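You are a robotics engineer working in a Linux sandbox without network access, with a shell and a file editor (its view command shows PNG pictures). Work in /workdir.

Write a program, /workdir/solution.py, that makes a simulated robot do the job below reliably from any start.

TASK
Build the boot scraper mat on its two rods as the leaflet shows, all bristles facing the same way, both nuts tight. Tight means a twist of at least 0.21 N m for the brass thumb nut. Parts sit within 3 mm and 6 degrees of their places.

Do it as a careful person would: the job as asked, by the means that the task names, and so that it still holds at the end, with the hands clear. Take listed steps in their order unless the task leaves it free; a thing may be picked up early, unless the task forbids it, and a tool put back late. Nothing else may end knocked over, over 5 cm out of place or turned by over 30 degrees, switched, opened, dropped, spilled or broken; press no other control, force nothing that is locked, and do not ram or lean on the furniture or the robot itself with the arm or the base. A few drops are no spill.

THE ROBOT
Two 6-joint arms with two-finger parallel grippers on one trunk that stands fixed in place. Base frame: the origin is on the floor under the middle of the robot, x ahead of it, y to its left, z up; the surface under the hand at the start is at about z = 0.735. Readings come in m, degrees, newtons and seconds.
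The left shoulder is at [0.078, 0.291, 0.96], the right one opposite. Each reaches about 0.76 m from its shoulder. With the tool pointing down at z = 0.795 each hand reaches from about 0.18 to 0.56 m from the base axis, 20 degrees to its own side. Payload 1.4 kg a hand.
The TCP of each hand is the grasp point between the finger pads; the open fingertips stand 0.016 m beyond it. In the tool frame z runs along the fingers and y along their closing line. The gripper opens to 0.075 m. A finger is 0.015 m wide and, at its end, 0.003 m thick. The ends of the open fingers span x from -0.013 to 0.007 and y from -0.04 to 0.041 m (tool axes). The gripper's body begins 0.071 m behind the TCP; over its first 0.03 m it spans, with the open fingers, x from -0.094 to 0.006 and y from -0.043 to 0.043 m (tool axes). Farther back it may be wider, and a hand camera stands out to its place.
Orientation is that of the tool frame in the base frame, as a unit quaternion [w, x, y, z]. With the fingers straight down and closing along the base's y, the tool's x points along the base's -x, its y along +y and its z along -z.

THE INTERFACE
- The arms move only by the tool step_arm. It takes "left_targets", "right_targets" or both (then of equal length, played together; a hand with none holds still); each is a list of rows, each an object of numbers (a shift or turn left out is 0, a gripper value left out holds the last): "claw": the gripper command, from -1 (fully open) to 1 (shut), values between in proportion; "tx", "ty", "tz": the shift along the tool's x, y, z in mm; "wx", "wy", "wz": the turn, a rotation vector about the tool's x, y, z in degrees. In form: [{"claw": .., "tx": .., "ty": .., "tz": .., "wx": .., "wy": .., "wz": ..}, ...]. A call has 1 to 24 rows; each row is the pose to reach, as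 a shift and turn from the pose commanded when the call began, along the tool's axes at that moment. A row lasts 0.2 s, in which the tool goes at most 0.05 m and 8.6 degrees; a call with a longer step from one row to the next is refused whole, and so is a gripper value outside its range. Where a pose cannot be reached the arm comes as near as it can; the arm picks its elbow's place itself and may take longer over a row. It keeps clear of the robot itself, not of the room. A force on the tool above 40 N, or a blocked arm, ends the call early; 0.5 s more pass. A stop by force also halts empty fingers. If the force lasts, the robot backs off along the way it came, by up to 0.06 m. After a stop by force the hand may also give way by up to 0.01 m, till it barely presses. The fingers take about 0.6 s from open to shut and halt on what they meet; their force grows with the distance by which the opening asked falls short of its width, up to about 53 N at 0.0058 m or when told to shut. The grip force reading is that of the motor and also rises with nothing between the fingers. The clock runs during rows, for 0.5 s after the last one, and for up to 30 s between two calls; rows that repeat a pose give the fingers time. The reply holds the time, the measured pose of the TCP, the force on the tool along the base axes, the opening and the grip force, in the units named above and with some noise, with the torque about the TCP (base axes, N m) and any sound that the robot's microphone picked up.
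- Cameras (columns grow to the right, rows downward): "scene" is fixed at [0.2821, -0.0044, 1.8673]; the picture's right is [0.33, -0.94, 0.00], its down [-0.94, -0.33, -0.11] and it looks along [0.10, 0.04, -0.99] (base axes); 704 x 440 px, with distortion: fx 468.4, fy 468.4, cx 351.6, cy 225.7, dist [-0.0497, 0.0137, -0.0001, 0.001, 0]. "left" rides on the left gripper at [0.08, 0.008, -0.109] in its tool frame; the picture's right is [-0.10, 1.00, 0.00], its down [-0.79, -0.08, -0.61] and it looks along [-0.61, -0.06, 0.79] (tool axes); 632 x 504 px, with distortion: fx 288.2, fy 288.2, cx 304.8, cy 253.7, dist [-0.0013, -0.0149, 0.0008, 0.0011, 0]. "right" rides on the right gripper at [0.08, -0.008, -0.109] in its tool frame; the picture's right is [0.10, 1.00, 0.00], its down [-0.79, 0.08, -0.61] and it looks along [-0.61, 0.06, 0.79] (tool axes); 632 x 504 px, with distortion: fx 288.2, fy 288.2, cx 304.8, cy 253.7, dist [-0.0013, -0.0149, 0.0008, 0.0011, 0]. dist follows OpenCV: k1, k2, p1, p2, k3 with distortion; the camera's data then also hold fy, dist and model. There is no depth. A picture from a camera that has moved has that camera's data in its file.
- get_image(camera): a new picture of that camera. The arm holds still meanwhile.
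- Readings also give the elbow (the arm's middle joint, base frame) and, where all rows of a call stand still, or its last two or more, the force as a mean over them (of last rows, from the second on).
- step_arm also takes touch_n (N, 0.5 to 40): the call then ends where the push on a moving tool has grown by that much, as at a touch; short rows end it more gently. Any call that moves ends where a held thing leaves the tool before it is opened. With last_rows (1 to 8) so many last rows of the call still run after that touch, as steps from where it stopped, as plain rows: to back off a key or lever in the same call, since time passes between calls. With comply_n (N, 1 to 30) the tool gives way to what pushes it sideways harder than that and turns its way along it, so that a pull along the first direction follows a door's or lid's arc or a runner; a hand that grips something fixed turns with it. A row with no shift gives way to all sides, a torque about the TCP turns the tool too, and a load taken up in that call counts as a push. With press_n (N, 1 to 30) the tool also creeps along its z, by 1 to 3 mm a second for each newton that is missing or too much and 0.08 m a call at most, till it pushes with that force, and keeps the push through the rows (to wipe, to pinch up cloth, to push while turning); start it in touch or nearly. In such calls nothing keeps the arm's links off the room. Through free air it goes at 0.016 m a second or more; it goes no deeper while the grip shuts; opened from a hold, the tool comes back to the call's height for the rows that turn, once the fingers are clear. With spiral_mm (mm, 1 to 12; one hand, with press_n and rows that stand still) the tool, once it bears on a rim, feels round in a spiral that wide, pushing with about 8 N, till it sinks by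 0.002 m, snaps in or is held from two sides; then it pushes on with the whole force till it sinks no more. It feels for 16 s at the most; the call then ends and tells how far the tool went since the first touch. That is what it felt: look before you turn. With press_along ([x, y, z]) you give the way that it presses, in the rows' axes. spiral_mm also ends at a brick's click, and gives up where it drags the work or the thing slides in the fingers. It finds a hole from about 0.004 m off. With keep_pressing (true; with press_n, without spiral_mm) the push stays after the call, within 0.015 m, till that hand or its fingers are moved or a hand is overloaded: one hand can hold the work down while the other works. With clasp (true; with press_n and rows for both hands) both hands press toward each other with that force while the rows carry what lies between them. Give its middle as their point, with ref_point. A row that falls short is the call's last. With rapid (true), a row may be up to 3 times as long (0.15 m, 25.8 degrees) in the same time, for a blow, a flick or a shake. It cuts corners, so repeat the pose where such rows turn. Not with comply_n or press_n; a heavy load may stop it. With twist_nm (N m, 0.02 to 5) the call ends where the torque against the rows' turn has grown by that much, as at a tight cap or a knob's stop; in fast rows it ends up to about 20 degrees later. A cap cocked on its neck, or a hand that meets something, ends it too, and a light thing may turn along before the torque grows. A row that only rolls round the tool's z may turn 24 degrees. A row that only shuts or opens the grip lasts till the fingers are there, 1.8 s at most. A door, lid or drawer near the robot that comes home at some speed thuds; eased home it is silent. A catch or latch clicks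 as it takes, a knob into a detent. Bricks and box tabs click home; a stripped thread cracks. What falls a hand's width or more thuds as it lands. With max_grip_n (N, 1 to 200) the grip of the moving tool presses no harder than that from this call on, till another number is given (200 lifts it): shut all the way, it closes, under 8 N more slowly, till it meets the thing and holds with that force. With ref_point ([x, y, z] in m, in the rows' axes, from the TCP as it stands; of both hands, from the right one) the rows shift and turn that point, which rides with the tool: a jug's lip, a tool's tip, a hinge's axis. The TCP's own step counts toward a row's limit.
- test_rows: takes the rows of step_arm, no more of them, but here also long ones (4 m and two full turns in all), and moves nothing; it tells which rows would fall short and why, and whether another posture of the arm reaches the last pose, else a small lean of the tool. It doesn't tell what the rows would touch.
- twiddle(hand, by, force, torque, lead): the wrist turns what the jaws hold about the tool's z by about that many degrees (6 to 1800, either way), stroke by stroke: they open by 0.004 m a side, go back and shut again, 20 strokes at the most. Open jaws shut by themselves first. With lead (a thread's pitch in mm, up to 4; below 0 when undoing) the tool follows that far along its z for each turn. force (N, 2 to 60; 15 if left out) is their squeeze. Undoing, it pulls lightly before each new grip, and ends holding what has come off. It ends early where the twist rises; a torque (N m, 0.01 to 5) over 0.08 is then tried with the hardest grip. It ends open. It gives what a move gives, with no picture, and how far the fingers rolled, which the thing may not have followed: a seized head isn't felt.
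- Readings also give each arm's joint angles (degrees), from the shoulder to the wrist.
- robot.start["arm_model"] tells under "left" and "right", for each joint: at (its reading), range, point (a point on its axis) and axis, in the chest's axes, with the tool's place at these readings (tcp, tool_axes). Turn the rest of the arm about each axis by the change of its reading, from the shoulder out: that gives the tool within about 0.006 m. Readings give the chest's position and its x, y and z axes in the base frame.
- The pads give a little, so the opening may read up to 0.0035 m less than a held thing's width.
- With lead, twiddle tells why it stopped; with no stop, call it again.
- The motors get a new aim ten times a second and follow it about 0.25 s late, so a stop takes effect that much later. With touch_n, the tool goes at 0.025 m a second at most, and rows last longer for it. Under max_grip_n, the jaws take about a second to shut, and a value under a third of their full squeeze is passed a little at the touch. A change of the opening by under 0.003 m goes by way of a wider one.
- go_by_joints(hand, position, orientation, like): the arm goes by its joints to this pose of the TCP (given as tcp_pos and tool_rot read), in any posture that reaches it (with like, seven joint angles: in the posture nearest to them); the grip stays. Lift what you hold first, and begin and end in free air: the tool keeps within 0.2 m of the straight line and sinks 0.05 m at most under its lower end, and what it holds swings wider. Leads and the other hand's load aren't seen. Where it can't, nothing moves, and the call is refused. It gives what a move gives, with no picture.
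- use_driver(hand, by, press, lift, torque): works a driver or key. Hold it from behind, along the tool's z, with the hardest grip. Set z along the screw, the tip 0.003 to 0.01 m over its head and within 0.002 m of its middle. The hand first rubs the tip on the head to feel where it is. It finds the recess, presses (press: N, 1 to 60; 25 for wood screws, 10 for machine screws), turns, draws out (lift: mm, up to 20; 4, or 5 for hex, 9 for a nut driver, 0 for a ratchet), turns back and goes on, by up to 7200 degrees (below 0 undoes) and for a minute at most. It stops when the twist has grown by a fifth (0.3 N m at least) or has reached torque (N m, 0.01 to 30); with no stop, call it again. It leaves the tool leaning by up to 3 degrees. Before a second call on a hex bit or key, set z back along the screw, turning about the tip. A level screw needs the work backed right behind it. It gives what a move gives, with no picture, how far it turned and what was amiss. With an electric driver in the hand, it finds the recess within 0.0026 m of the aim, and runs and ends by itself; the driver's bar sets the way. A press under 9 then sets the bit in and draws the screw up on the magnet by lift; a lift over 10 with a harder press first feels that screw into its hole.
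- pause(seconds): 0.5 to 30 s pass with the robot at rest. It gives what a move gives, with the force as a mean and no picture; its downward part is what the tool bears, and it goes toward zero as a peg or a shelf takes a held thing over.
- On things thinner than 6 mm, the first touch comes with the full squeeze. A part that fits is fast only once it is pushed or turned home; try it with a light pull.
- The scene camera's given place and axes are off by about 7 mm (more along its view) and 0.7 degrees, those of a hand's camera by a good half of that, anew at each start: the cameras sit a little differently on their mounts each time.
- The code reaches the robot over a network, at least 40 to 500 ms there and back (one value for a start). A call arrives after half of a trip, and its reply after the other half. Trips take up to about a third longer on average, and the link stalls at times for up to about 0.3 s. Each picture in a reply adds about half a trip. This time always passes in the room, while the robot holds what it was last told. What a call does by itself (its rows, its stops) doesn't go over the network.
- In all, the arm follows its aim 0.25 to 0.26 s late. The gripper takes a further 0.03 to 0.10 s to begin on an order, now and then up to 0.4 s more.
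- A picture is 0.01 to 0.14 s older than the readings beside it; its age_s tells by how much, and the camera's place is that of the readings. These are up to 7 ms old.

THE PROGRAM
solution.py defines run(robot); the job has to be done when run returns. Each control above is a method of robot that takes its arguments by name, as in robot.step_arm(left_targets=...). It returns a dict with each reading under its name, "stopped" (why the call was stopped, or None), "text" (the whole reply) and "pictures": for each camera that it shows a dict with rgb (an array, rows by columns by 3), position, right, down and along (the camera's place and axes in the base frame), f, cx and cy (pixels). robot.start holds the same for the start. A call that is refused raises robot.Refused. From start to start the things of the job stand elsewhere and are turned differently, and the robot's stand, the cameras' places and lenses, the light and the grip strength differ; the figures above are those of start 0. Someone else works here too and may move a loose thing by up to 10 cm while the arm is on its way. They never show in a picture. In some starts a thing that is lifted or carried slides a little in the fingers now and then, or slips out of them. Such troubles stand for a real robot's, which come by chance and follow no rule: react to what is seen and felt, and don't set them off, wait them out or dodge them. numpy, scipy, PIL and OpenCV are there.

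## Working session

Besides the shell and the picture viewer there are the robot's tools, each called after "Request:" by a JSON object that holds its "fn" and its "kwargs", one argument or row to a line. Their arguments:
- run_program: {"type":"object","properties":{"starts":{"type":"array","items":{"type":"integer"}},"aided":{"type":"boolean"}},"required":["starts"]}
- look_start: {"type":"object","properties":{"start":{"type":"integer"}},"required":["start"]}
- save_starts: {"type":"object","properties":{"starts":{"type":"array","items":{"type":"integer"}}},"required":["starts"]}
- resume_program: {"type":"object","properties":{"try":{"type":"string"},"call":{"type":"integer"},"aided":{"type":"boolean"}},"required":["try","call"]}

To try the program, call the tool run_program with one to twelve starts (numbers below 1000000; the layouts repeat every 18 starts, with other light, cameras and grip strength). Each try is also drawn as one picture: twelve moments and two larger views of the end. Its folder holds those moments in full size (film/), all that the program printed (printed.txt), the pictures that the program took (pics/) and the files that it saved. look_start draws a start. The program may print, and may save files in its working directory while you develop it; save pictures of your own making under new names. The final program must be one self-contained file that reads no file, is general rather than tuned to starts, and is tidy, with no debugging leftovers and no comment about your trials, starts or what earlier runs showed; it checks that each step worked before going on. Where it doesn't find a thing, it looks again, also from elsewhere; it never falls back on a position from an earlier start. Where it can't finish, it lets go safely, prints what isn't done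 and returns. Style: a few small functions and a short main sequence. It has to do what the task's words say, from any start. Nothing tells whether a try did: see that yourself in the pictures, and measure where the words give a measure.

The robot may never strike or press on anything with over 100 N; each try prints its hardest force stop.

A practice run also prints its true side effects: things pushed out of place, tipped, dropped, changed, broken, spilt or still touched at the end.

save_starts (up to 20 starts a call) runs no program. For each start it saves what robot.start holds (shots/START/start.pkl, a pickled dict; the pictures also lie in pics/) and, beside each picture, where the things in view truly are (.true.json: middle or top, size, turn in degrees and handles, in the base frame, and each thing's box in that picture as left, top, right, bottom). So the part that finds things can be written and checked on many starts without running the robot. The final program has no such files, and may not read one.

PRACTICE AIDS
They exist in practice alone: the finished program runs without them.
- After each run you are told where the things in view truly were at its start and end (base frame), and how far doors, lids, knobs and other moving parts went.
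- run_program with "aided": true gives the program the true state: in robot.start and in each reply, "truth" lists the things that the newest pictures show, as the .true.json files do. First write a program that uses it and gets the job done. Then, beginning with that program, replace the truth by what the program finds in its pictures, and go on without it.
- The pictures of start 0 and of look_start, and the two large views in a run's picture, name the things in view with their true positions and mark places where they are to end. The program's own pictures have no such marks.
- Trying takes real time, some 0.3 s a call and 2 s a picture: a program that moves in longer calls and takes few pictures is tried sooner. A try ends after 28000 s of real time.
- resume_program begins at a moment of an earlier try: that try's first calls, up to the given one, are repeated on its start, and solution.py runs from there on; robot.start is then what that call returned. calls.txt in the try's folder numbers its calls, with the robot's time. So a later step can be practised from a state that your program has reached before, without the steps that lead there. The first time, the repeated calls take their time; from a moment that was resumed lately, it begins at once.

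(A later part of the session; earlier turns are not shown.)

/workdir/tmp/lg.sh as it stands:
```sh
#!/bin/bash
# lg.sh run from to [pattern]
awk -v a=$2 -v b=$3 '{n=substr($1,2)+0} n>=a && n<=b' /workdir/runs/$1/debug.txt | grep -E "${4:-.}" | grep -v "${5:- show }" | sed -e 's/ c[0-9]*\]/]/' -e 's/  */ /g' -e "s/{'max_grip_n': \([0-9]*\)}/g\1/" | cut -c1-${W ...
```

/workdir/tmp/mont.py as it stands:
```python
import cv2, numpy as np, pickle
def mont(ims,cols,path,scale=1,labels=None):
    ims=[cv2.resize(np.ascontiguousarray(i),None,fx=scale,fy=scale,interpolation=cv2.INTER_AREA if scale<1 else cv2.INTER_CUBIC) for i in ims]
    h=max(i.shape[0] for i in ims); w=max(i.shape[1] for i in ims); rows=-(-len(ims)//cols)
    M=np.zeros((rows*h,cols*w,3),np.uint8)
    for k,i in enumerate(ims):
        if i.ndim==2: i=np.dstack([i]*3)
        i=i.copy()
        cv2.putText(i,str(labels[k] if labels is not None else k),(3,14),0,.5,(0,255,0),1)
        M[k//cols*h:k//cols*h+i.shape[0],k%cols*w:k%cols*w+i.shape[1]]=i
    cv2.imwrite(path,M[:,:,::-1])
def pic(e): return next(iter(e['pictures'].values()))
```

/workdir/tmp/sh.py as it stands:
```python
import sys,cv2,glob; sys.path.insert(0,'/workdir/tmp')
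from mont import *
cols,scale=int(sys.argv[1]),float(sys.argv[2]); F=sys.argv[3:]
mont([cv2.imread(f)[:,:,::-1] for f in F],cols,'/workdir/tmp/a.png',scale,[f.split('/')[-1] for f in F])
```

```bash
cd /workdir && for s in 38 39 42 48 52; do echo == $s; cat runs/014_start$s/printed.txt | cut -c1-120 | head -50; done
```

```text
== 38
72 207 a spacer was not grasped
105 312 a spacer is not where it was
136 412 a spacer is not where it was
166 508 a spacer is not where it was
700 1662 no spacer is seen
727 1727 no spacer is seen
754 1806 no spacer is seen
781 1888 no spacer is seen
825 2014 a spacer was not grasped
851 2076 no spacer is seen
888 2190 a spacer is not where it was
921 2284 a spacer is not where it was
Not done: a spacer is not where it was 7
end 922 2289 4226
== 39
93 258 no free way for the right arm
95 270 no free way for the right arm
687 1624 no spacer is seen
732 1748 no spacer is seen
758 1816 no spacer is seen
784 1897 no spacer is seen
810 1972 no spacer is seen
845 2089 a spacer is not where it was
871 2154 no spacer is seen
900 2247 no spacer is seen
Not done: no spacer is seen 7
end 902 2271 4291
== 42
66 144 a spacer slipped out of the right hand
199 428 the bristle bar does not go onto its rod
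283 547 the bristle bar does not go onto its rod
355 647 the bristle bar does not go onto its rod
422 742 the bristle bar does not go onto its rod
501 850 the bristle bar does not go onto its rod
520 876 the bristle bar is not seen in the hand
630 1021 the bristle bar does not go onto its rod
733 1157 the bristle bar does not go onto its rod
Not done: the bristle bar does not go onto its rod 18
end 736 1170 2996
== 48
290 576 a spacer is not where it was
570 1083 a spacer is not where it was
603 1175 a spacer is not where it was
631 1236 no spacer is seen
662 1329 a spacer is not where it was
776 1581 a spacer is not where it was
803 1634 no spacer is seen
840 1740 a spacer is not where it was
875 1825 a spacer is not where it was
901 1883 no spacer is seen
933 1978 a spacer is not where it was
961 2044 no spacer is seen
1095 2310 no free way for the right arm
1098 2314 no free way for the right arm
1101 2317 no free way for the right arm
1104 2320 no free way for the right arm
1107 2323 no free way for the right arm
1110 2326 no free way for the right arm
1113 2329 no free way for the right arm
1116 2332 no free way for the right arm
Not done: no free way for the right arm 6
end 1119 2338 4608
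== 52
1132 2376 the nut is not seen on its rod
1221 2537 the right arm does not reach that far
1223 2548 no free way for the right arm
1223 2548 no free way for the right arm
1223 2548 no free way for the right arm
1223 2548 no free way for the right arm
1223 2548 no free way for the right arm
1223 2548 no free way for the right arm
Not done: no free way for the right arm 2
end 1224 2553 6060
```

```bash
cd /workdir && tmp/lg.sh 014_start38 40 110 "stock|pick|lying|at grasp|closed|FAILED|put down|send|spacer" zzzz | head -90
```

```text
[40 124s] send r 5 err [0.5 1.6 7.3] F [0.2, 1.0, 0.1] M [-0.02, 0.0, 0.0] w 0.0421 
[41 124s] lying spacer 0.76 0.94 [55.] [-0. -0.4 -1.7 0.1 -0.3 0. ]
[41 124s] show v003_41_lying.jpg
[42 127s] send r 6 err [3.4 0.2 8. ] F [0.4, 0.6, 0.4] M [-0.02, 0.0, 0.0] w 0.0421 
[42 127s] at grasp [-1.4 0.4 -1.2 -0.1 -0.1 -0.2] dz 1.9
[43 128s] send r 1 g200 err [ 3.1 -0. 7.1] F [1.3, -0.6, 0.0] M [-0.01, 0.01, 0.01] w 0.0224 
[43 128s] closed spacer 0.0224 55.0
[44 131s] send r 9 err [ -2.3 -2. -12.7] F [-0.4, 0.0, -0.4] M [0.02, -0.04, 0.02] w 0.0224 
[45 135s] send r 12 err [ 1.9 -1.1 -7.5] F [1.1, 1.0, -0.2] M [-0.04, 0.01, -0.03] w 0.0224 
[46 138s] send r 7 err [1.5 0.8 4. ] F [-1.1, 0.6, -0.3] M [-0.05, 0.01, -0.02] w 0.0224 
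[47 140s] send r 6 err [3.3 2.3 7.9] F [-0.4, -0.6, 2.9] M [0.0, 0.02, 0.02] w 0.0224 
[47 140s] put down [-123.9 87.6 0. 0. 0. 55.3] [ 0.9 0.5 -0.1 -0.1 -0.2 0. ]
[48 142s] send r 1 g200 err [2.8 2. 6.3] F [0.7, -0.7, -0.1] M [-0.02, 0.03, -0.01] w 0.0425 
[49 145s] send r 12 err [-1.3 -1.6 -9.8] F [-0.1, -0.7, -0.7] M [0.02, 0.01, -0.01] w 0.0425 
[49 145s] pick right spacer 7.8 [ 43.5 -139.1 0. 0.1 -0.1 -0. ] tool z [ 0.24 0.09 -0.97] 0.041999999999999996
[50 147s] send r 1 err [-1.2 -1.6 -9.4] F [0.8, -0.1, -0.4] M [-0.01, 0.0, 0.0] w 0.0425 
[51 152s] send r 17 err [1.9 0.2 5. ] F [-0.3, 0.1, 0.5] M [0.02, -0.01, 0.02] w 0.0425 
[52 154s] send r 6 err [ 1.9 -0.6 7.6] F [0.9, -0.3, -0.3] M [0.03, 0.0, 0.03] w 0.0425 
[53 154s] lying spacer 0.83 0.93 [66.] [-1. 1.3 -1.2 0.1 -0.2 -0. ]
[53 154s] show v004_53_lying.jpg
[54 157s] send r 4 err [ 3.1 -0.7 8.2] F [-0.9, -0.1, -0.1] M [0.0, -0.01, 0.02] w 0.0425 
[54 157s] at grasp [-1. 0.1 -2.3 0. -0.1 -0.1] dz 2.4
[55 158s] send r 1 g200 err [ 2.9 -0.6 7.2] F [-0.7, 0.2, 0.9] M [0.04, -0.02, -0.02] w 0.022 
[55 158s] closed spacer 0.022 55.1
[56 161s] send r 9 err [-1.4 -0.9 -8.8] F [1.9, 1.1, -0.3] M [-0.02, -0.03, -0.01] w 0.022 
[57 168s] send r 24 err [ 0.9 -0.4 6.9] F [0.3, 0.6, 0.3] M [0.03, -0.03, 0.01] w 0.022 
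[58 173s] send r 15 err [ 1.5 -0.7 -7.1] F [0.9, 1.2, -1.0] M [0.0, 0.01, 0.0] w 0.022 
[59 175s] send r 7 err [0. 0.8 3. ] F [0.8, 1.7, 0.8] M [-0.02, 0.02, -0.01] w 0.022 
[60 176s] send r 1 err [ 0.8 -2.9 0.4] F [0.8, 0.3, -0.6] M [0.0, -0.05, 0.02] w 0.022 
[61 179s] send r 6 err [1.2 1.7 9. ] F [0.1, 0.3, 4.2] M [0.05, 0.04, -0.02] w 0.022 
[61 179s] put down [-177.6 77.7 0. 0. 0. 137. ] [-0.5 0.2 1.5 -0.1 -0. -0.2]
[62 181s] send r 1 g200 err [1.2 1.3 6.9] F [0.4, -0.4, -0.3] M [-0.02, 0.04, 0.01] w 0.0419 
[63 184s] send r 9 err [ -2.3 -1.8 -10. ] F [0.3, -0.4, 0.0] M [0.01, -0.03, -0.03] w 0.0419 
[63 184s] pick right spacer 3.0 [44.2 77.1 0.2 0.1 -0. -0. ] tool z [ 0.4 0.6 -0.69] 0.041999999999999996
[64 186s] send r 1 err [-2.3 -1.7 -9.9] F [-0.3, -0.1, -1.2] M [0.01, -0.01, -0.01] w 0.0419 
[65 193s] send r 24 err [-5.1 -4.3 0.8] F [-0.5, 0.3, 0.3] M [-0.03, 0.05, 0.0] w 0.0419 
[66 196s] send r 3 err [-1. -3.3 3.8] F [-1.5, -1.6, 0.4] M [0.0, -0.02, 0.0] w 0.0419 
[67 198s] send r 4 err [ 2.7 -1.2 9.3] F [0.7, 0.7, 0.4] M [-0.01, 0.02, 0.03] w 0.0419 
[68 198s] lying spacer 0.84 0.9 [47.] [-1.4 1. -0.6 0.2 -0.2 -0. ]
[68 198s] show v005_68_lying.jpg
[69 200s] send r 4 err [ 3.2 -1.8 7.9] F [-1.4, -0.5, 0.1] M [-0.01, 0.03, -0.03] w 0.0419 
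[69 200s] at grasp [-0.2 1.2 -1.9 -0.3 0.3 0. ] dz 1.8
[70 202s] send r 1 g200 err [ 4.9 1.3 11.6] F [0.2, -0.8, 0.7] M [0.01, -0.01, 0.03] w 0.0001 
[70 202s] closed spacer 0.0001 42.8
[71 204s] send r 1 g200 err [ 3.7 1.3 10.2] F [-0.1, 0.2, 0.5] M [0.0, 0.03, -0.03] w 0.0422 
[72 207s] send r 9 err [ -2.1 -2.2 -13.6] F [0.3, -0.5, -0.6] M [0.0, 0.0, 0.0] w 0.0422 
[72 207s] FAILED a spacer was not grasped
[73 210s] send r 10 err [ 1.1 2.7 -6. ] F [0.7, 1.4, -0.1] M [-0.01, 0.01, -0.03] w 0.0422 
[74 216s] send r 22 err [ 4.7 -1.8 -0.6] F [-0.2, 0.0, 1.3] M [0.01, -0.02, 0.02] w 0.0422 
[75 223s] send l 24 err [-3.1 -0. -1.5] F [-0.9, -0.1, -1.2] M [0.01, 0.02, 0.03] w 0.075 
[76 225s] send l 4 err [-0.5 2. 1.3] F [-0.2, 0.0, -0.1] M [-0.02, 0.0, 0.02] w 0.075 
[78 229s] send l 11 err [ 1.5 -3.1 -3.9] F [1.7, -0.6, 0.6] M [0.0, 0.03, 0.0] w 0.075 
[80 235s] send l 12 err [-0.6 -1.2 -9.7] F [-0.5, -0.6, -1.0] M [-0.02, 0.02, 0.0] w 0.075 
[82 239s] send l 8 err [-1.1 1.2 3.2] F [-1.4, 1.2, -1.4] M [-0.02, -0.03, -0.03] w 0.075 
[84 244s] send l 12 err [-0.2 -0.6 3.5] F [0.3, -0.2, 0.0] M [0.02, 0.0, 0.01] w 0.075 
[86 248s] send l 7 err [ 2.1 -1.2 -2.8] F [1.1, -0.5, -0.4] M [0.01, -0.02, -0.02] w 0.075 
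[88 255s] send l 24 err [1.8 0.7 2.9] F [1.7, 0.9, 0.3] M [-0.02, 0.01, -0.02] w 0.075 
[89 256s] send l 2 err [0.3 0.1 0.8] F [1.0, 0.9, 1.0] M [-0.01, 0.03, -0.01] w 0.075 
[90 260s] send r 15 err [ 1.3 -4.9 0.9] F [-1.5, 0.3, -0.8] M [0.02, -0.02, 0.01] w 0.0422 
[92 264s] send r 8 err [ 3.3 -0.6 -4.6] F [2.0, 0.1, 0.5] M [-0.03, 0.0, -0.02] w 0.0422 
[94 268s] send r 9 err [-0. -1.1 3.5] F [-3.1, -0.8, -0.9] M [0.01, -0.05, -0.01] w 0.0422 
[96 272s] send r 10 err [ 1.2 -1.6 -8.9] F [1.0, 0.2, 0.8] M [-0.02, 0.04, -0.04] w 0.0422 
[98 277s] send r 16 err [ 1.3 0.1 -2.8] F [0.6, 0.3, -0.7] M [-0.02, 0.01, 0.01] w 0.0422 
[100 281s] send r 9 err [0.1 2.1 2.5] F [-1.3, 1.0, -0.8] M [-0.01, -0.01, -0.03] w 0.0422 
[101 281s] spacer 0.78 0.85 0.91 [66. 66. 66. 55.] True [-127.3 22.9 0.3 0.2 -0.1 -0. ]
[101 281s] spacer 0.72 0.83 0.87 [66. 66. 57. 66.] True [-106.4 -20.2 0.3 0.2 -0.1 -0. ]
[101 281s] spacer 0.64 0.76 0.85 [66. 59. 66. 66.] True [-123.1 87.3 0.2 0.2 0. 0. ]
[101 281s] spacer 0.63 0.67 0.94 [66. 66. 66. 61.] True [-99.4 -96.1 0.3 0.1 -0.2 -0. ]
[101 281s] spacer 0.61 0.64 0.96 [65. 66. 66. 66.] True [-177.2 -116. 0.6 0.1 -0.1 0. ]
[101 281s] spacer 0.61 0.69 0.88 [66. 66. 66. 66.] True [-178.2 75.8 0.4 0.2 -0.2 -0. ]
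[101 281s] spacer 0.6 0.65 0.92 [66. 66. 66. 66.] True [-198.4 24. 0.1 0.2 -0.1 -0. ]
[101 281s] spacer 0.34 0.68 0.5 [66. 56. 44. 46.] True [ 47.9 174. 0.1 0.1 0.1 -0. ]
[101 281s] spacer 0.12 0.43 0.27 [36. 0. 0. 0.] True [135.3 505.8 -12. -0. -0. 0. ]
[101 281s] spacer 0.07 0.4 0.18 [41. 0. 0. 0.] True [126.5 464.8 -12. 0. 0. -0. ]
[101 281s] spacer 0.01 0.12 0.11 [66. 66. 58. 35.] True [-319. -83.9 -12. 0. -0. 0. ]
[101 281s] stock [('bristle bar', 3), ('slat', 3), ('spacer', 8), ('nut', 2), ('washer', 2)]
[101 281s] pick left spacer 1.9 [ 47.9 174. 0.1 0.1 0.1 -0. ] tool z [ 0.32 -0.54 -0.78] 0.041999999999999996
[102 304s] send l 1 err [-0.1 -0.4 -0.5] F [0.4, 0.0, 0.9] M [-0.01, 0.03, -0.01] w 0.0416 
[103 310s] send l 21 err [-2.3 1.7 3.4] F [-1.0, 0.5, -0.5] M [0.03, 0.02, 0.01] w 0.0416 
[104 312s] send l 6 err [ 2.2 -2.6 9.2] F [0.4, 0.3, 0.7] M [0.0, 0.04, 0.0] w 0.0416 
[105 312s] lying spacer 0.36 0.35 [47.] [-2.3 -3.5 2. -0.1 -0.1 -0. ]
[105 312s] show v007_105_lying.jpg
[105 312s] FAILED a spacer is not where it was
[106 317s] send r 14 err [2. 0.7 1.5] F [0.8, -0.3, 0.9] M [0.03, -0.01, 0.01] w 0.0422 
[107 323s] send l 21 err [-0.5 1.4 3. ] F [-0.1, -0.1, -0.1] M [-0.03, 0.03, 0.0] w 0.0416 
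[109 328s] send l 14 err [-1.7 -1.2 2.6] F [-2.9, 2.0, -1.1] M [-0.01, 0.03, -0.02] w 0.0416 
```

```bash
cd /workdir && ls runs/014_start38/ | grep -E "jpg" | head -30; python3 tmp/sh.py 3 0.8 runs/014_start38/v005_68_lying.jpg runs/014_start38/v007_105_lying.jpg runs/014_start38/v004_53_lying.jpg; ls runs/014_start38/pics | head -50 | tr '\n' ' '
```

```text
v001_4_first.jpg
v002_10_first.jpg
v003_41_lying.jpg
v004_53_lying.jpg
v005_68_lying.jpg
v006_101_fix.jpg
v007_105_lying.jpg
v008_136_lying.jpg
v009_149_fix.jpg
v010_166_lying.jpg
v011_179_fix.jpg
v012_197_lying.jpg
v013_208_held.jpg
v014_220_held.jpg
v015_230_held.jpg
v016_238_held.jpg
v017_248_held.jpg
v018_253_held.jpg
v019_259_seated.jpg
v020_264_lying.jpg
v021_277_held.jpg
v022_287_held.jpg
v023_292_held.jpg
v024_296_seated.jpg
v025_301_lying.jpg
v026_309_held.jpg
v027_315_held.jpg
v028_320_held.jpg
v029_326_seated.jpg
v030_331_lying.jpg
000_left.json 000_left.png 000_right.json 000_right.png 000_scene.json 000_scene.png 004_left.json 004_left.png 007_right.json 007_right.png 010_right.json 010_right.png 013_right.json 013_right.png 017_left.json 017_left.png 019_left.json 019_left.png 022_left.json 022_left.png 024_left.json 024_left.png 027_left.json 027_left.png 029_left.json 029_left.png 035_right.json 035_right.png 037_right.json 037_right.png 040_right.json 040_right.png 042_right.json 042_right.png 045_right.json 045_right.png 047_right.json 047_right.png 053_right.json 053_right.png 069_right.json 069_right.png 087_right.json 087_right.png 098_left.json 098_left.png 101_left.json 101_left.png 103_left.json 103_left.png 
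```

View /workdir/tmp/a.png

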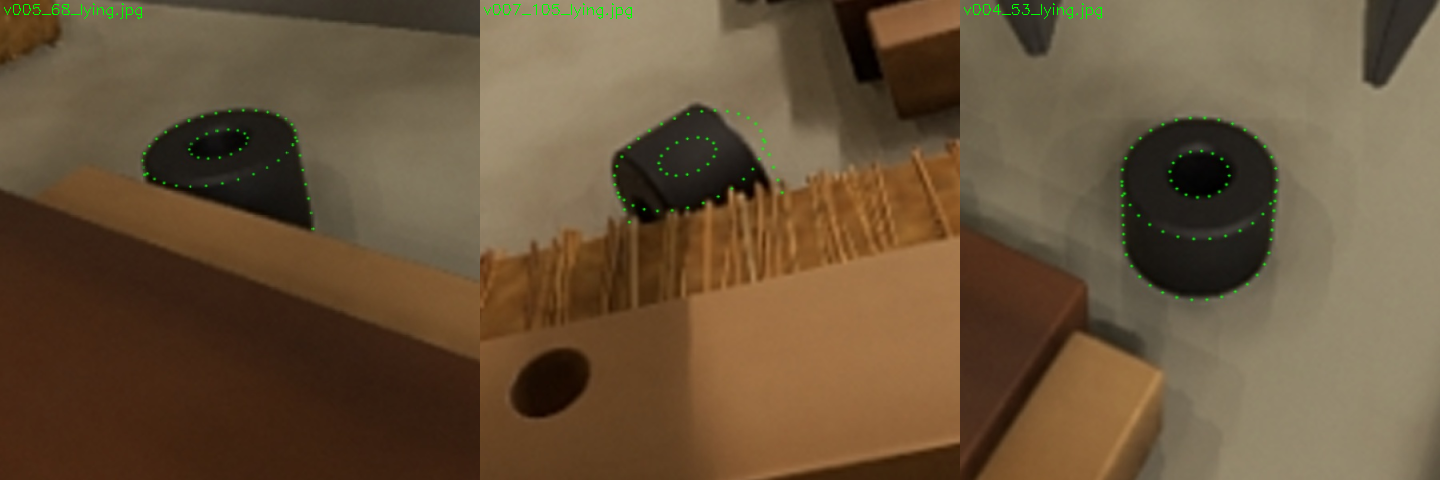

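```bash
cd /workdir && for s in 37 38 39 41 42 48 49 51 52; do tail -1 runs/014_start$s/debug.txt | cut -c1-40; tail -1 runs/014_start$s/printed.txt; done; grep -h -A40 "pick .* spacer" runs/01[2-4]*/debug.txt | grep -E "pick .* spacer|closed spacer" | sed -e 's/  */ /g' | awk '/pick/{p=$0} /closed/{print p, "->", $6}' | awk '{if ($7+0<6.5) print}' | cut -c1-150 | head -60
```

```text
[1386 3230s c390]    send r 17  err [ 8.
end 1386 3230 7270
[922 2289s c423]    send r 14  err [ 1.9
end 922 2289 4226
[902 2271s c375]    send r 9  err [ 77.8
end 902 2271 4291
[1421 2969s c393]    send r 13  err [ 2.
end 1421 2969 7202
[736 1170s c224]    send r 23  err [-1.4
end 736 1170 2996
[1119 2338s c474]    send r 16  err [ 7.
end 1119 2338 4608
[1054 2321s c338]    send r 23  err [ 4.
end 1054 2321 6362
[1115 2420s c323]    send r 13  err [ 4.
end 1115 2420 6470
[1224 2553s c382]    send r 19  err [ 1.
end 1224 2553 6060
[51 142s c47] pick left spacer 5.6 [59.5 83.2 -0. 0.1 -0.1 0. ] tool z [ 0.23 -0.13 -0.97] 0.041999999999999996 -> 0.0227
[705 1406s c231] pick right spacer 5.9 [-198.6 -226.2 0.5 0.1 -0. -0. ] tool z [ 0.34 0.58 -0.74] 0.041999999999999996 -> 0.0228
[63 184s c89] pick right spacer 3.0 [44.2 77.1 0.2 0.1 -0. -0. ] tool z [ 0.4 0.6 -0.69] 0.041999999999999996 -> 0.0001
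[808 1966s c369] pick left spacer 3.3 [ 46.9 171.1 -0. -0.1 0. -0. ] tool z [-0. -0.7 -0.72] 0.041999999999999996 -> 0.0155
[67 180s c103] pick right spacer 4.2 [ 55.5 -68. 0.2 0.1 0. 0. ] tool z [ 0.65 -0.31 -0.69] 0.041999999999999996 -> 0.0219
[77 203s c108] pick right spacer 6.0 [45. 52.6 0. 0. 0. -0. ] tool z [ 0.26 0. -0.97] 0.041999999999999996 -> 0.0228
[58 126s c78] pick right spacer 6.2 [59.6 71.1 -0. -0. -0.1 -0. ] tool z [ 0.45 0.38 -0.81] 0.041999999999999996 -> 0.0218
[1024 2199s c461] pick right spacer 2.3 [-200.6 -277.8 0.6 0.3 -0. 0. ] tool z [ 0. -0.25 -0.97] 0.041999999999999996 -> 0.0225
[46 108s c31] pick right spacer 4.3 [50.6 58.3 -0.2 0. -0. 0. ] tool z [ 0.5 0.52 -0.69] 0.041999999999999996 -> 0.0223
```

```bash
cd /workdir && W=170 tmp/lg.sh 014_start42 100 290 "pick|closed|meeting|at side|held|offset|entered|dipped|FAILED|watch|rods" | head -100
```

```text
[102 263s] closed bristle bar 0.0448 59.1
[103 266s] meeting left [ -5. -57. 21.2 119.2 119.6 -15.8] 0 [ -8.6 2.8 11. -61.5 80.2 -80.2] 40 [-125.8 172.8 113.6 -4.1 15.3 84.8]
[110 285s] held bristle bar 0.49 [0.38 0.84] [54. 84.] [ 1.4 10.8 -2.1 0.4 -0.2 0.2] sd [0.5 1.4 0.6 0.2 0.4 0.2] tilt [ 7.9 11.5]
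[111 289s] at side [ 1.3 -3.4 0. 0.4 0. -0.4]
[112 291s] closed bristle bar 0.0215 59.1
[120 307s] watch left 120 404 2.52 [-0.03 0.3 0.14] [-19. -4. 21. 20. -38. 104.]
[123 322s] rods 0.76 [48.] [-0. 0.1 -0.1 -0. -0. -0. ]
[124 322s] rods 0.21 [37.] [ 0. -0. 0. 0. 0. -0.]
[124 322s] held bristle bar 0.5 [0.65 0.53] [19. 97.] [ 2.8 5.7 1.5 -0.4 -0.4 0.1] sd [0.5 1.4 0.4 0.2 0.8 0.1] tilt [-0.3 0.4]
[124 322s] offset 8.0 [ 3.1 7. 19.3 -0.4 -0.3 0.4]
[133 334s] rods 0.55 [48.] [ 0. 0.1 -0.1 -0. -0. -0. ]
[134 334s] rods 0.29 [16.] [ 0. -0. 0. 0. 0. -0.]
[134 334s] held bristle bar 0.44 [0.59 0.56] [25. 97.] [ 0.4 0.8 -0.2 0.3 0.3 -0. ] sd [0.5 1.3 0.3 0.2 0.8 0.1] tilt [ 0.3 -0. ]
[134 334s] offset 2.2 [0.4 2. 0.5 0. 0.3 0.3]
[143 346s] rods 0.51 [48.] [ 0. -0. 0.1 -0. 0. 0. ]
[144 346s] rods 0.39 [17.] [-0.1 0.1 -0.1 -0. -0. 0. ]
[144 346s] held bristle bar 0.47 [0.65 0.51] [26. 97.] [ 0.2 -0.3 -0.8 -0. -0.5 -0. ] sd [0.5 1.4 0.3 0.2 0.7 0.1] tilt [-0.5 0. ]
[144 346s] offset 0.5 [-0.1 0.5 -1.3 -0. -0.5 0. ]
[147 354s] entered [ 0.7 2.3 -8.5 -0.1 -0.4 0.4]
[149 356s] rods 0.51 [38.] [ 0. -0. 0. -0. 0. 0.]
[150 356s] rods 0.15 [12.] [-0. 0. -0.1 -0. 0. 0. ]
[150 356s] held bristle bar 0.46 [0.7 0.54] [24. 92.] [-0.3 -0.6 0.6 -0.1 0. 0.4] sd [0.5 1.4 0.4 0.2 0.8 0.1] tilt [-1.6 -0. ]
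[150 356s] dipped [ 0.6 -0.8 -1.2 0. -1.6 0.1]
[152 361s] rods 0.59 [48.] [ 0. -0. 0. -0. 0. 0.]
[153 361s] rods 0.18 [16.] [ 0. -0. 0.1 0. 0. -0. ]
[153 361s] held bristle bar 0.48 [0.68 0.52] [26. 97.] [ 0.2 1.6 -0.3 -0.1 -0.4 -0.4] sd [0.5 1.5 0.3 0.2 0.8 0.1] tilt [-0.4 0.1]
[153 361s] offset 2.3 [ 0.7 1.5 -3.5 -0.1 -0.4 -0.5]
[157 366s] rods 0.59 [48.] [ 0. 0. 0. -0. 0. 0.]
[158 366s] rods 0.05 [18.] [-0. -0. 0.1 0. -0. -0. ]
[158 366s] held bristle bar 0.47 [0.64 0.52] [25. 97.] [-0.3 -0.3 0.6 0.1 0. 0.1] sd [0.5 1.3 0.3 0.2 0.8 0.1] tilt [-0. -0.2]
[158 366s] offset 0.7 [-0.2 0.6 -0. 0.2 -0. 0.1]
[161 373s] entered [ 0.9 -0. -8.2 0. -0. 0.4]
[163 376s] rods 0.56 [38.] [ 0. 0. -0.1 0. -0. -0. ]
[164 376s] rods 0.36 [13.] [-0.1 -0. 0.1 0. -0. -0. ]
[164 376s] held bristle bar 0.46 [0.7 0.55] [19. 98.] [ 0.6 0. 0.5 -0. -0.1 -0.2] sd [0.5 1.5 0.4 0.2 0.9 0.1] tilt [-1.6 -0.6]
[164 376s] dipped [ 0.6 1.4 0.3 0.6 -1.6 -0.4]
[166 380s] rods 0.63 [48.] [ 0. -0. 0.1 -0. 0. 0. ]
[167 380s] rods 0.24 [16.] [ 0.1 -0. 0. -0. 0. -0. ]
[167 380s] held bristle bar 0.48 [0.6 0.52] [26. 97.] [-0.8 0.1 -1.6 0.1 -0. 0.2] sd [0.5 1.4 0.4 0.2 0.9 0.1] tilt [0.3 0.1]
[167 380s] offset 1.0 [-0.7 -0.3 -4.8 -0.1 0.3 0.2]
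[176 391s] rods 0.59 [48.] [ 0. -0.1 0.1 -0. 0. 0. ]
[177 391s] rods 0.16 [24.] [-0. -0. 0. 0. -0. -0.]
[177 391s] held bristle bar 0.46 [0.8 0.55] [45. 91.] [-0.2 -0.8 0. 0.1 -0.4 0.1] sd [0.5 1.3 0.3 0.1 0.4 0.1] tilt [-0.6 -0.1]
[177 391s] offset 2.0 [ 1.2 -1.2 0.8 0.1 -0.6 0.3]
[179 395s] rods 0.61 [48.] [ 0. 0.1 -0.1 -0. -0. -0. ]
[180 395s] rods 0.18 [21.] [-0.1 -0. 0. 0. -0. -0. ]
[180 395s] held bristle bar 0.47 [0.67 0.58] [26. 97.] [ 0.7 0.4 0.9 -0.3 0.3 -0.2] sd [0.5 1.3 0.3 0.2 0.8 0.1] tilt [-0.2 0.1]
[180 395s] offset 1.1 [ 0.4 0.3 2.4 -0.1 -0.2 -0.4]
[183 403s] entered [ 1.4 1.3 -8.4 -0.3 0.3 -1. ]
[185 406s] rods 0.56 [38.] [ 0. -0. 0.1 -0. 0. 0. ]
[186 406s] rods 0.23 [12.] [-0.1 -0.1 0.2 0. -0. -0. ]
[186 406s] held bristle bar 0.47 [0.63 0.58] [25. 97.] [-0.2 -0.3 0.6 0.1 -0.3 0.1] sd [0.5 1.3 0.4 0.2 0.9 0.1] tilt [-1.5 -0.2]
[186 406s] dipped [ 0.9 -0.3 -0.5 0.2 -1.5 -0.4]
[188 410s] rods 0.55 [48.] [ 0. 0. -0. -0. 0. -0.]
[189 410s] rods 0.41 [16.] [-0.1 -0. 0.1 0. -0. -0. ]
[189 410s] held bristle bar 0.46 [0.69 0.54] [26. 97.] [ 0.1 0.4 -0.5 0.2 0.3 -0.1] sd [0.5 1.4 0.4 0.2 0.9 0.1] tilt [ 0.3 -0.1]
[189 410s] offset 0.4 [ 0.1 0.3 -2.6 0.1 0.3 0.1]
[192 415s] rods 0.63 [48.] [ 0. 0.1 -0.1 -0. -0. -0. ]
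[193 415s] rods 0.28 [17.] [-0. 0. -0.1 -0. -0. 0. ]
[193 415s] held bristle bar 0.48 [0.71 0.55] [25. 98.] [-0.1 -0.6 0.6 -0.2 -0.1 -0.2] sd [0.5 1.3 0.4 0.2 0.7 0.1] tilt [0.3 0.3]
[193 415s] offset 0.6 [-0.3 0.1 0.5 -0.3 0.3 -0.1]
[195 421s] entered [ 0.1 0.5 -7. -0.4 0.2 -0. ]
[197 424s] rods 0.44 [40.] [ 0. 0. -0.1 0. -0. -0. ]
[198 424s] rods 0.2 [14.] [ 0.1 0. -0.1 -0. 0. 0. ]
[198 424s] held bristle bar 0.48 [0.8 0.56] [44. 92.] [-0.4 -0.4 -0.1 0.1 -0.4 0.3] sd [0.5 1.3 0.4 0.1 0.3 0.1] tilt [-1.7 -0.3]
[198 424s] dipped [ 0.4 -0.8 -0.4 0.3 -1.7 0.2]
[199 428s] FAILED the bristle bar does not go onto its rod
[203 433s] watch left 120 0 1.96 [-0.03 0.29 0.14] [-20. -3. 21. 20. -38. 104.]
[204 433s] rods 0.76 [48.] [-0. 0.1 -0.2 0. -0. -0. ]
[205 433s] rods 0.39 [32.] [-0. -0. 0. 0. -0. -0.]
[205 433s] held bristle bar 0.5 [0.58 0.56] [24. 97.] [ 0.4 -1.5 0.1 0.1 0.9 -0.1] sd [0.5 1.4 0.3 0.2 0.8 0.1] tilt [1.6 0.4]
[205 433s] offset 2.4 [-0.7 -2.1 14.2 -0.4 1.6 -0.3]
[210 445s] rods 0.69 [48.] [ 0. 0. -0. -0. 0. 0.]
[211 445s] rods 0.16 [18.] [ 0.1 0. -0. -0. 0. 0. ]
[211 445s] held bristle bar 0.49 [0.7 0.56] [23. 98.] [ 0.3 -0.6 -0.5 0.4 -0.2 -0. ] sd [0.5 1.4 0.4 0.2 0.8 0.1] tilt [-0. -0.2]
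[211 445s] offset 0.8 [ 0. -0.8 -1.5 0.2 -0. -0.1]
[214 452s] entered [ 1. 0.1 -7.9 0.4 -0.2 -0.2]
[216 455s] rods 0.44 [38.] [ 0. -0. 0.1 -0. 0. 0. ]
[217 455s] rods 0.38 [12.] [ 0.1 -0.1 0.1 0. 0. -0. ]
[217 455s] held bristle bar 0.47 [0.64 0.55] [25. 99.] [-0.2 -0.8 0.4 -0.4 0.2 -0.2] sd [0.5 1.3 0.5 0.2 0.8 0.1] tilt [-1.6 -0.1]
[217 455s] dipped [ 1.2 -0.2 -0.8 0.1 -1.6 -0.4]
[220 460s] rods 0.67 [48.] [-0. 0.1 -0. -0. -0. -0. ]
[221 460s] rods 0.29 [16.] [ 0.1 -0. 0. -0. 0. 0. ]
[221 460s] held bristle bar 0.47 [0.63 0.55] [25. 98.] [-0.2 -0.8 -0. 0.1 -0.7 0.3] sd [0.5 1.3 0.4 0.2 0.8 0.1] tilt [-0.5 0.2]
[221 460s] offset 1.7 [ 0.5 -1.6 -3.6 -0.2 -0.5 -0. ]
[226 468s] rods 0.65 [48.] [ 0. 0.1 0.1 -0. 0. -0. ]
[227 468s] rods 0.38 [20.] [ 0. 0. -0. -0. 0. 0.]
[227 468s] held bristle bar 0.5 [0.72 0.57] [25. 97.] [ 0.2 -0.6 -0.3 0.1 -0. -0. ] sd [0.5 1.3 0.3 0.2 0.8 0.1] tilt [-0.1 -0. ]
[227 468s] offset 1.3 [ 0.4 -1.1 0.1 0. -0.1 -0.2]
[236 481s] rods 0.59 [48.] [ 0. 0. 0. -0. 0. -0.]
[237 481s] rods 0.2 [19.] [ 0. -0.1 0.2 0. -0. -0. ]
[237 481s] held bristle bar 0.49 [0.58 0.57] [25. 97.] [-0.6 0.2 0.1 -0.3 -0. 0. ] sd [0.5 1.2 0.3 0.2 0.8 0.1] tilt [0.1 0.4]
[237 481s] offset 1.9 [-0.8 -1.4 -0.3 -0.4 0.1 -0.3]
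[240 486s] rods 0.59 [48.] [ 0. 0.1 -0.1 0. 0. 0. ]
[241 486s] rods 0.2 [19.] [ 0. -0. 0. -0. 0. 0.]
[241 486s] held bristle bar 0.47 [0.68 0.54] [22. 97.] [-0.6 0.7 0.1 0. 0.1 0.1] sd [0.5 1.3 0.4 0.2 0.8 0.1] tilt [0.1 0.1]
[241 486s] offset 0.8 [-0.1 0.7 -0.1 -0.1 0.1 0.1]
[244 494s] entered [ 0.6 0.7 -7.7 -0.2 -0.2 0.1]
[246 496s] rods 0.49 [38.] [ 0. 0. -0.1 0. -0. -0. ]
[247 496s] rods 0.11 [8.] [ 0. -0. 0. 0. 0. -0.]
```

```bash
cd /workdir && ls runs/014_start42/*.jpg | sed -n 6,16p; python3 tmp/sh.py 1 1.1 runs/014_start42/v*_110_held.jpg runs/014_start42/v*_158_held.jpg
```

```text
runs/014_start42/v006_100_lying.jpg
runs/014_start42/v007_110_held.jpg
runs/014_start42/v008_124_held.jpg
runs/014_start42/v009_134_held.jpg
runs/014_start42/v010_144_held.jpg
runs/014_start42/v011_150_held.jpg
runs/014_start42/v012_153_held.jpg
runs/014_start42/v013_158_held.jpg
runs/014_start42/v014_164_held.jpg
runs/014_start42/v015_167_held.jpg
runs/014_start42/v016_177_held.jpg
```

View /workdir/tmp/a.png

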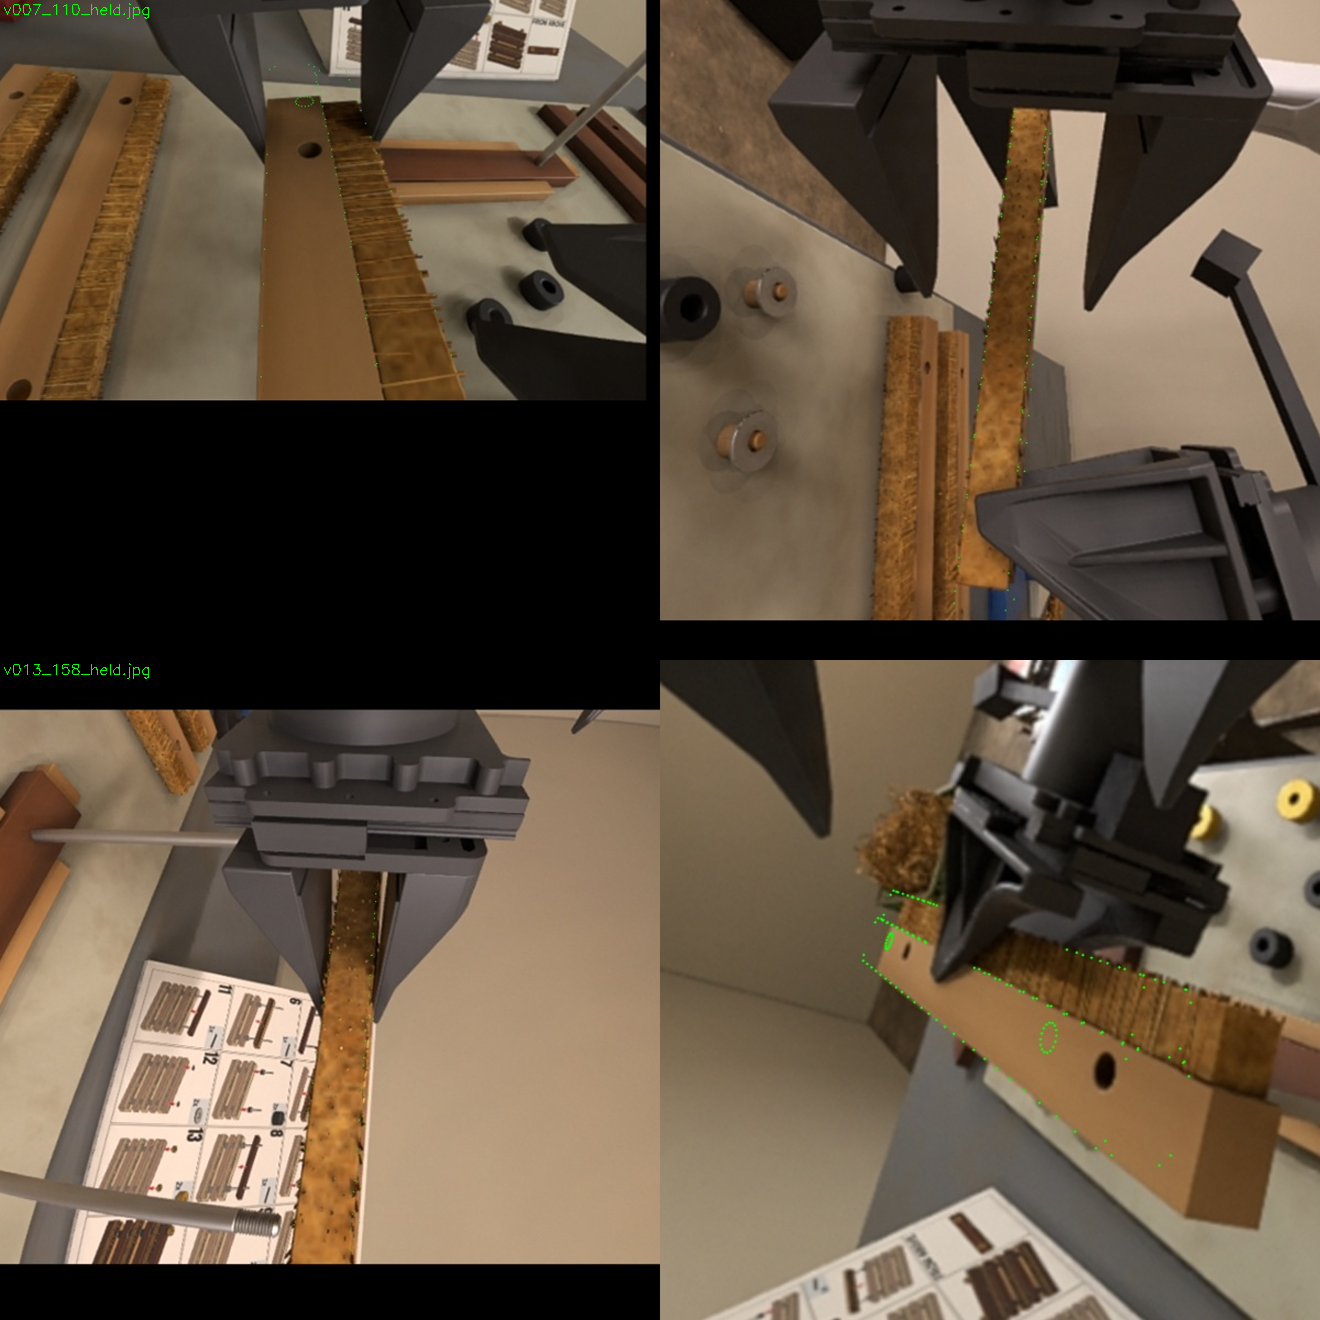

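```bash
cd /workdir && W=170 tmp/lg.sh 014_start42 30 103 "bristle|pick|lying|FAILED" | head -40; python3 tmp/sh.py 1 1.3 runs/014_start42/v006_100_lying.jpg
```

```text
[32 57s] bristle bar 0.71 0.77 0.92 [102. 108. 70. 112.] True [-35.3 367.3 0.2 0.6 -0.4 90. ]
[32 57s] bristle bar 0.67 0.79 0.86 [110. 111. 110. 92.] True [-34.9 213.9 -0.1 0.1 -0.2 89.9]
[32 57s] bristle bar 0.66 0.76 0.88 [102. 90. 88. 112.] True [-35.1 290.7 -0.1 0.6 -0.4 90. ]
[32 57s] bristle bar 0.1 0.28 0.35 [116. 112. 99. 89.] False [-32.2 178.2 -0.1 0.1 0.2 -89.9]
[32 57s] bristle bar 0.05 0.15 0.36 [110. 96. 72. 112.] False [-34.9 329.4 0.3 0.1 -0.2 71.3]
[32 57s] bristle bar 0.01 0.03 0.37 [ 53. 93. 67. 101.] True [251.7 682.9 -10.7 -0.1 -0.3 177.7]
[32 57s] stock [('bristle bar', 3), ('slat', 3), ('spacer', 8), ('nut', 2), ('washer', 2)]
[32 57s] pick right nut 7.9 [-47.4 85.3 0.1 0.1 -0.1 0. ] tool z [ 0.68 -0.12 -0.72] 0.0475
[37 71s] lying nut 0.39 0.75 [68.] [-0.5 1.2 3. 0.1 0.1 -0. ]
[46 95s] pick right spacer 7.7 [ 64.7 -94.8 -0.1 -0.1 -0. 0. ] tool z [ 0.21 0.37 -0.91] 0.041999999999999996
[50 104s] lying spacer 0.88 0.95 [66.] [ 0.7 1.1 0.3 0.2 -0.1 -0. ]
[58 126s] pick right spacer 6.2 [59.6 71.1 -0. -0. -0.1 -0. ] tool z [ 0.45 0.38 -0.81] 0.041999999999999996
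[62 134s] lying spacer 0.84 0.91 [66.] [ 0.9 1.2 1.3 0.1 -0.2 0. ]
[66 144s] FAILED a spacer slipped out of the right hand
[94 218s] bristle bar 0.7 0.82 0.86 [ 75. 104. 48. 60.] True [-34.9 290.3 0.5 0.4 -0.5 90. ]
[94 218s] bristle bar 0.69 0.76 0.91 [83. 83. 48. 55.] True [-34.8 367.3 0.5 0.4 -0.2 90. ]
[94 218s] bristle bar 0.63 0.73 0.86 [106. 58. 57. 48.] True [-35.1 213.3 0.5 -0. -0.2 90.1]
[94 218s] bristle bar 0.56 0.7 0.8 [ 57. 106. 48. 66.] False [-35. 213.2 0.6 -0.1 -0.1 90.1]
[94 218s] bristle bar 0.1 0.26 0.36 [71. 97. 88. 45.] False [-35.4 175.4 -1.3 -1.3 -0.6 -89.7]
[94 218s] bristle bar 0.02 0.07 0.25 [ 67. 108. 51. 70.] False [-48.1 253. 0.7 0.5 -0.4 115.3]
[94 218s] stock [('bristle bar', 3), ('slat', 3), ('spacer', 7), ('nut', 2), ('washer', 2)]
[95 247s] CHECKPOINT 95 before bristle bar [0. 0.018]
[95 247s] pick left bristle bar 7.9 [-35.1 213.3 0.5 -0. -0.2 90.1] tool z [ 0.26 0. -0.97] 0.064
[100 257s] lying bristle bar 0.37 0.43 [60.8] [ 3.6 4.7 0.3 0.2 0.1 -0.6]
[102 263s] closed bristle bar 0.0448 59.1
```

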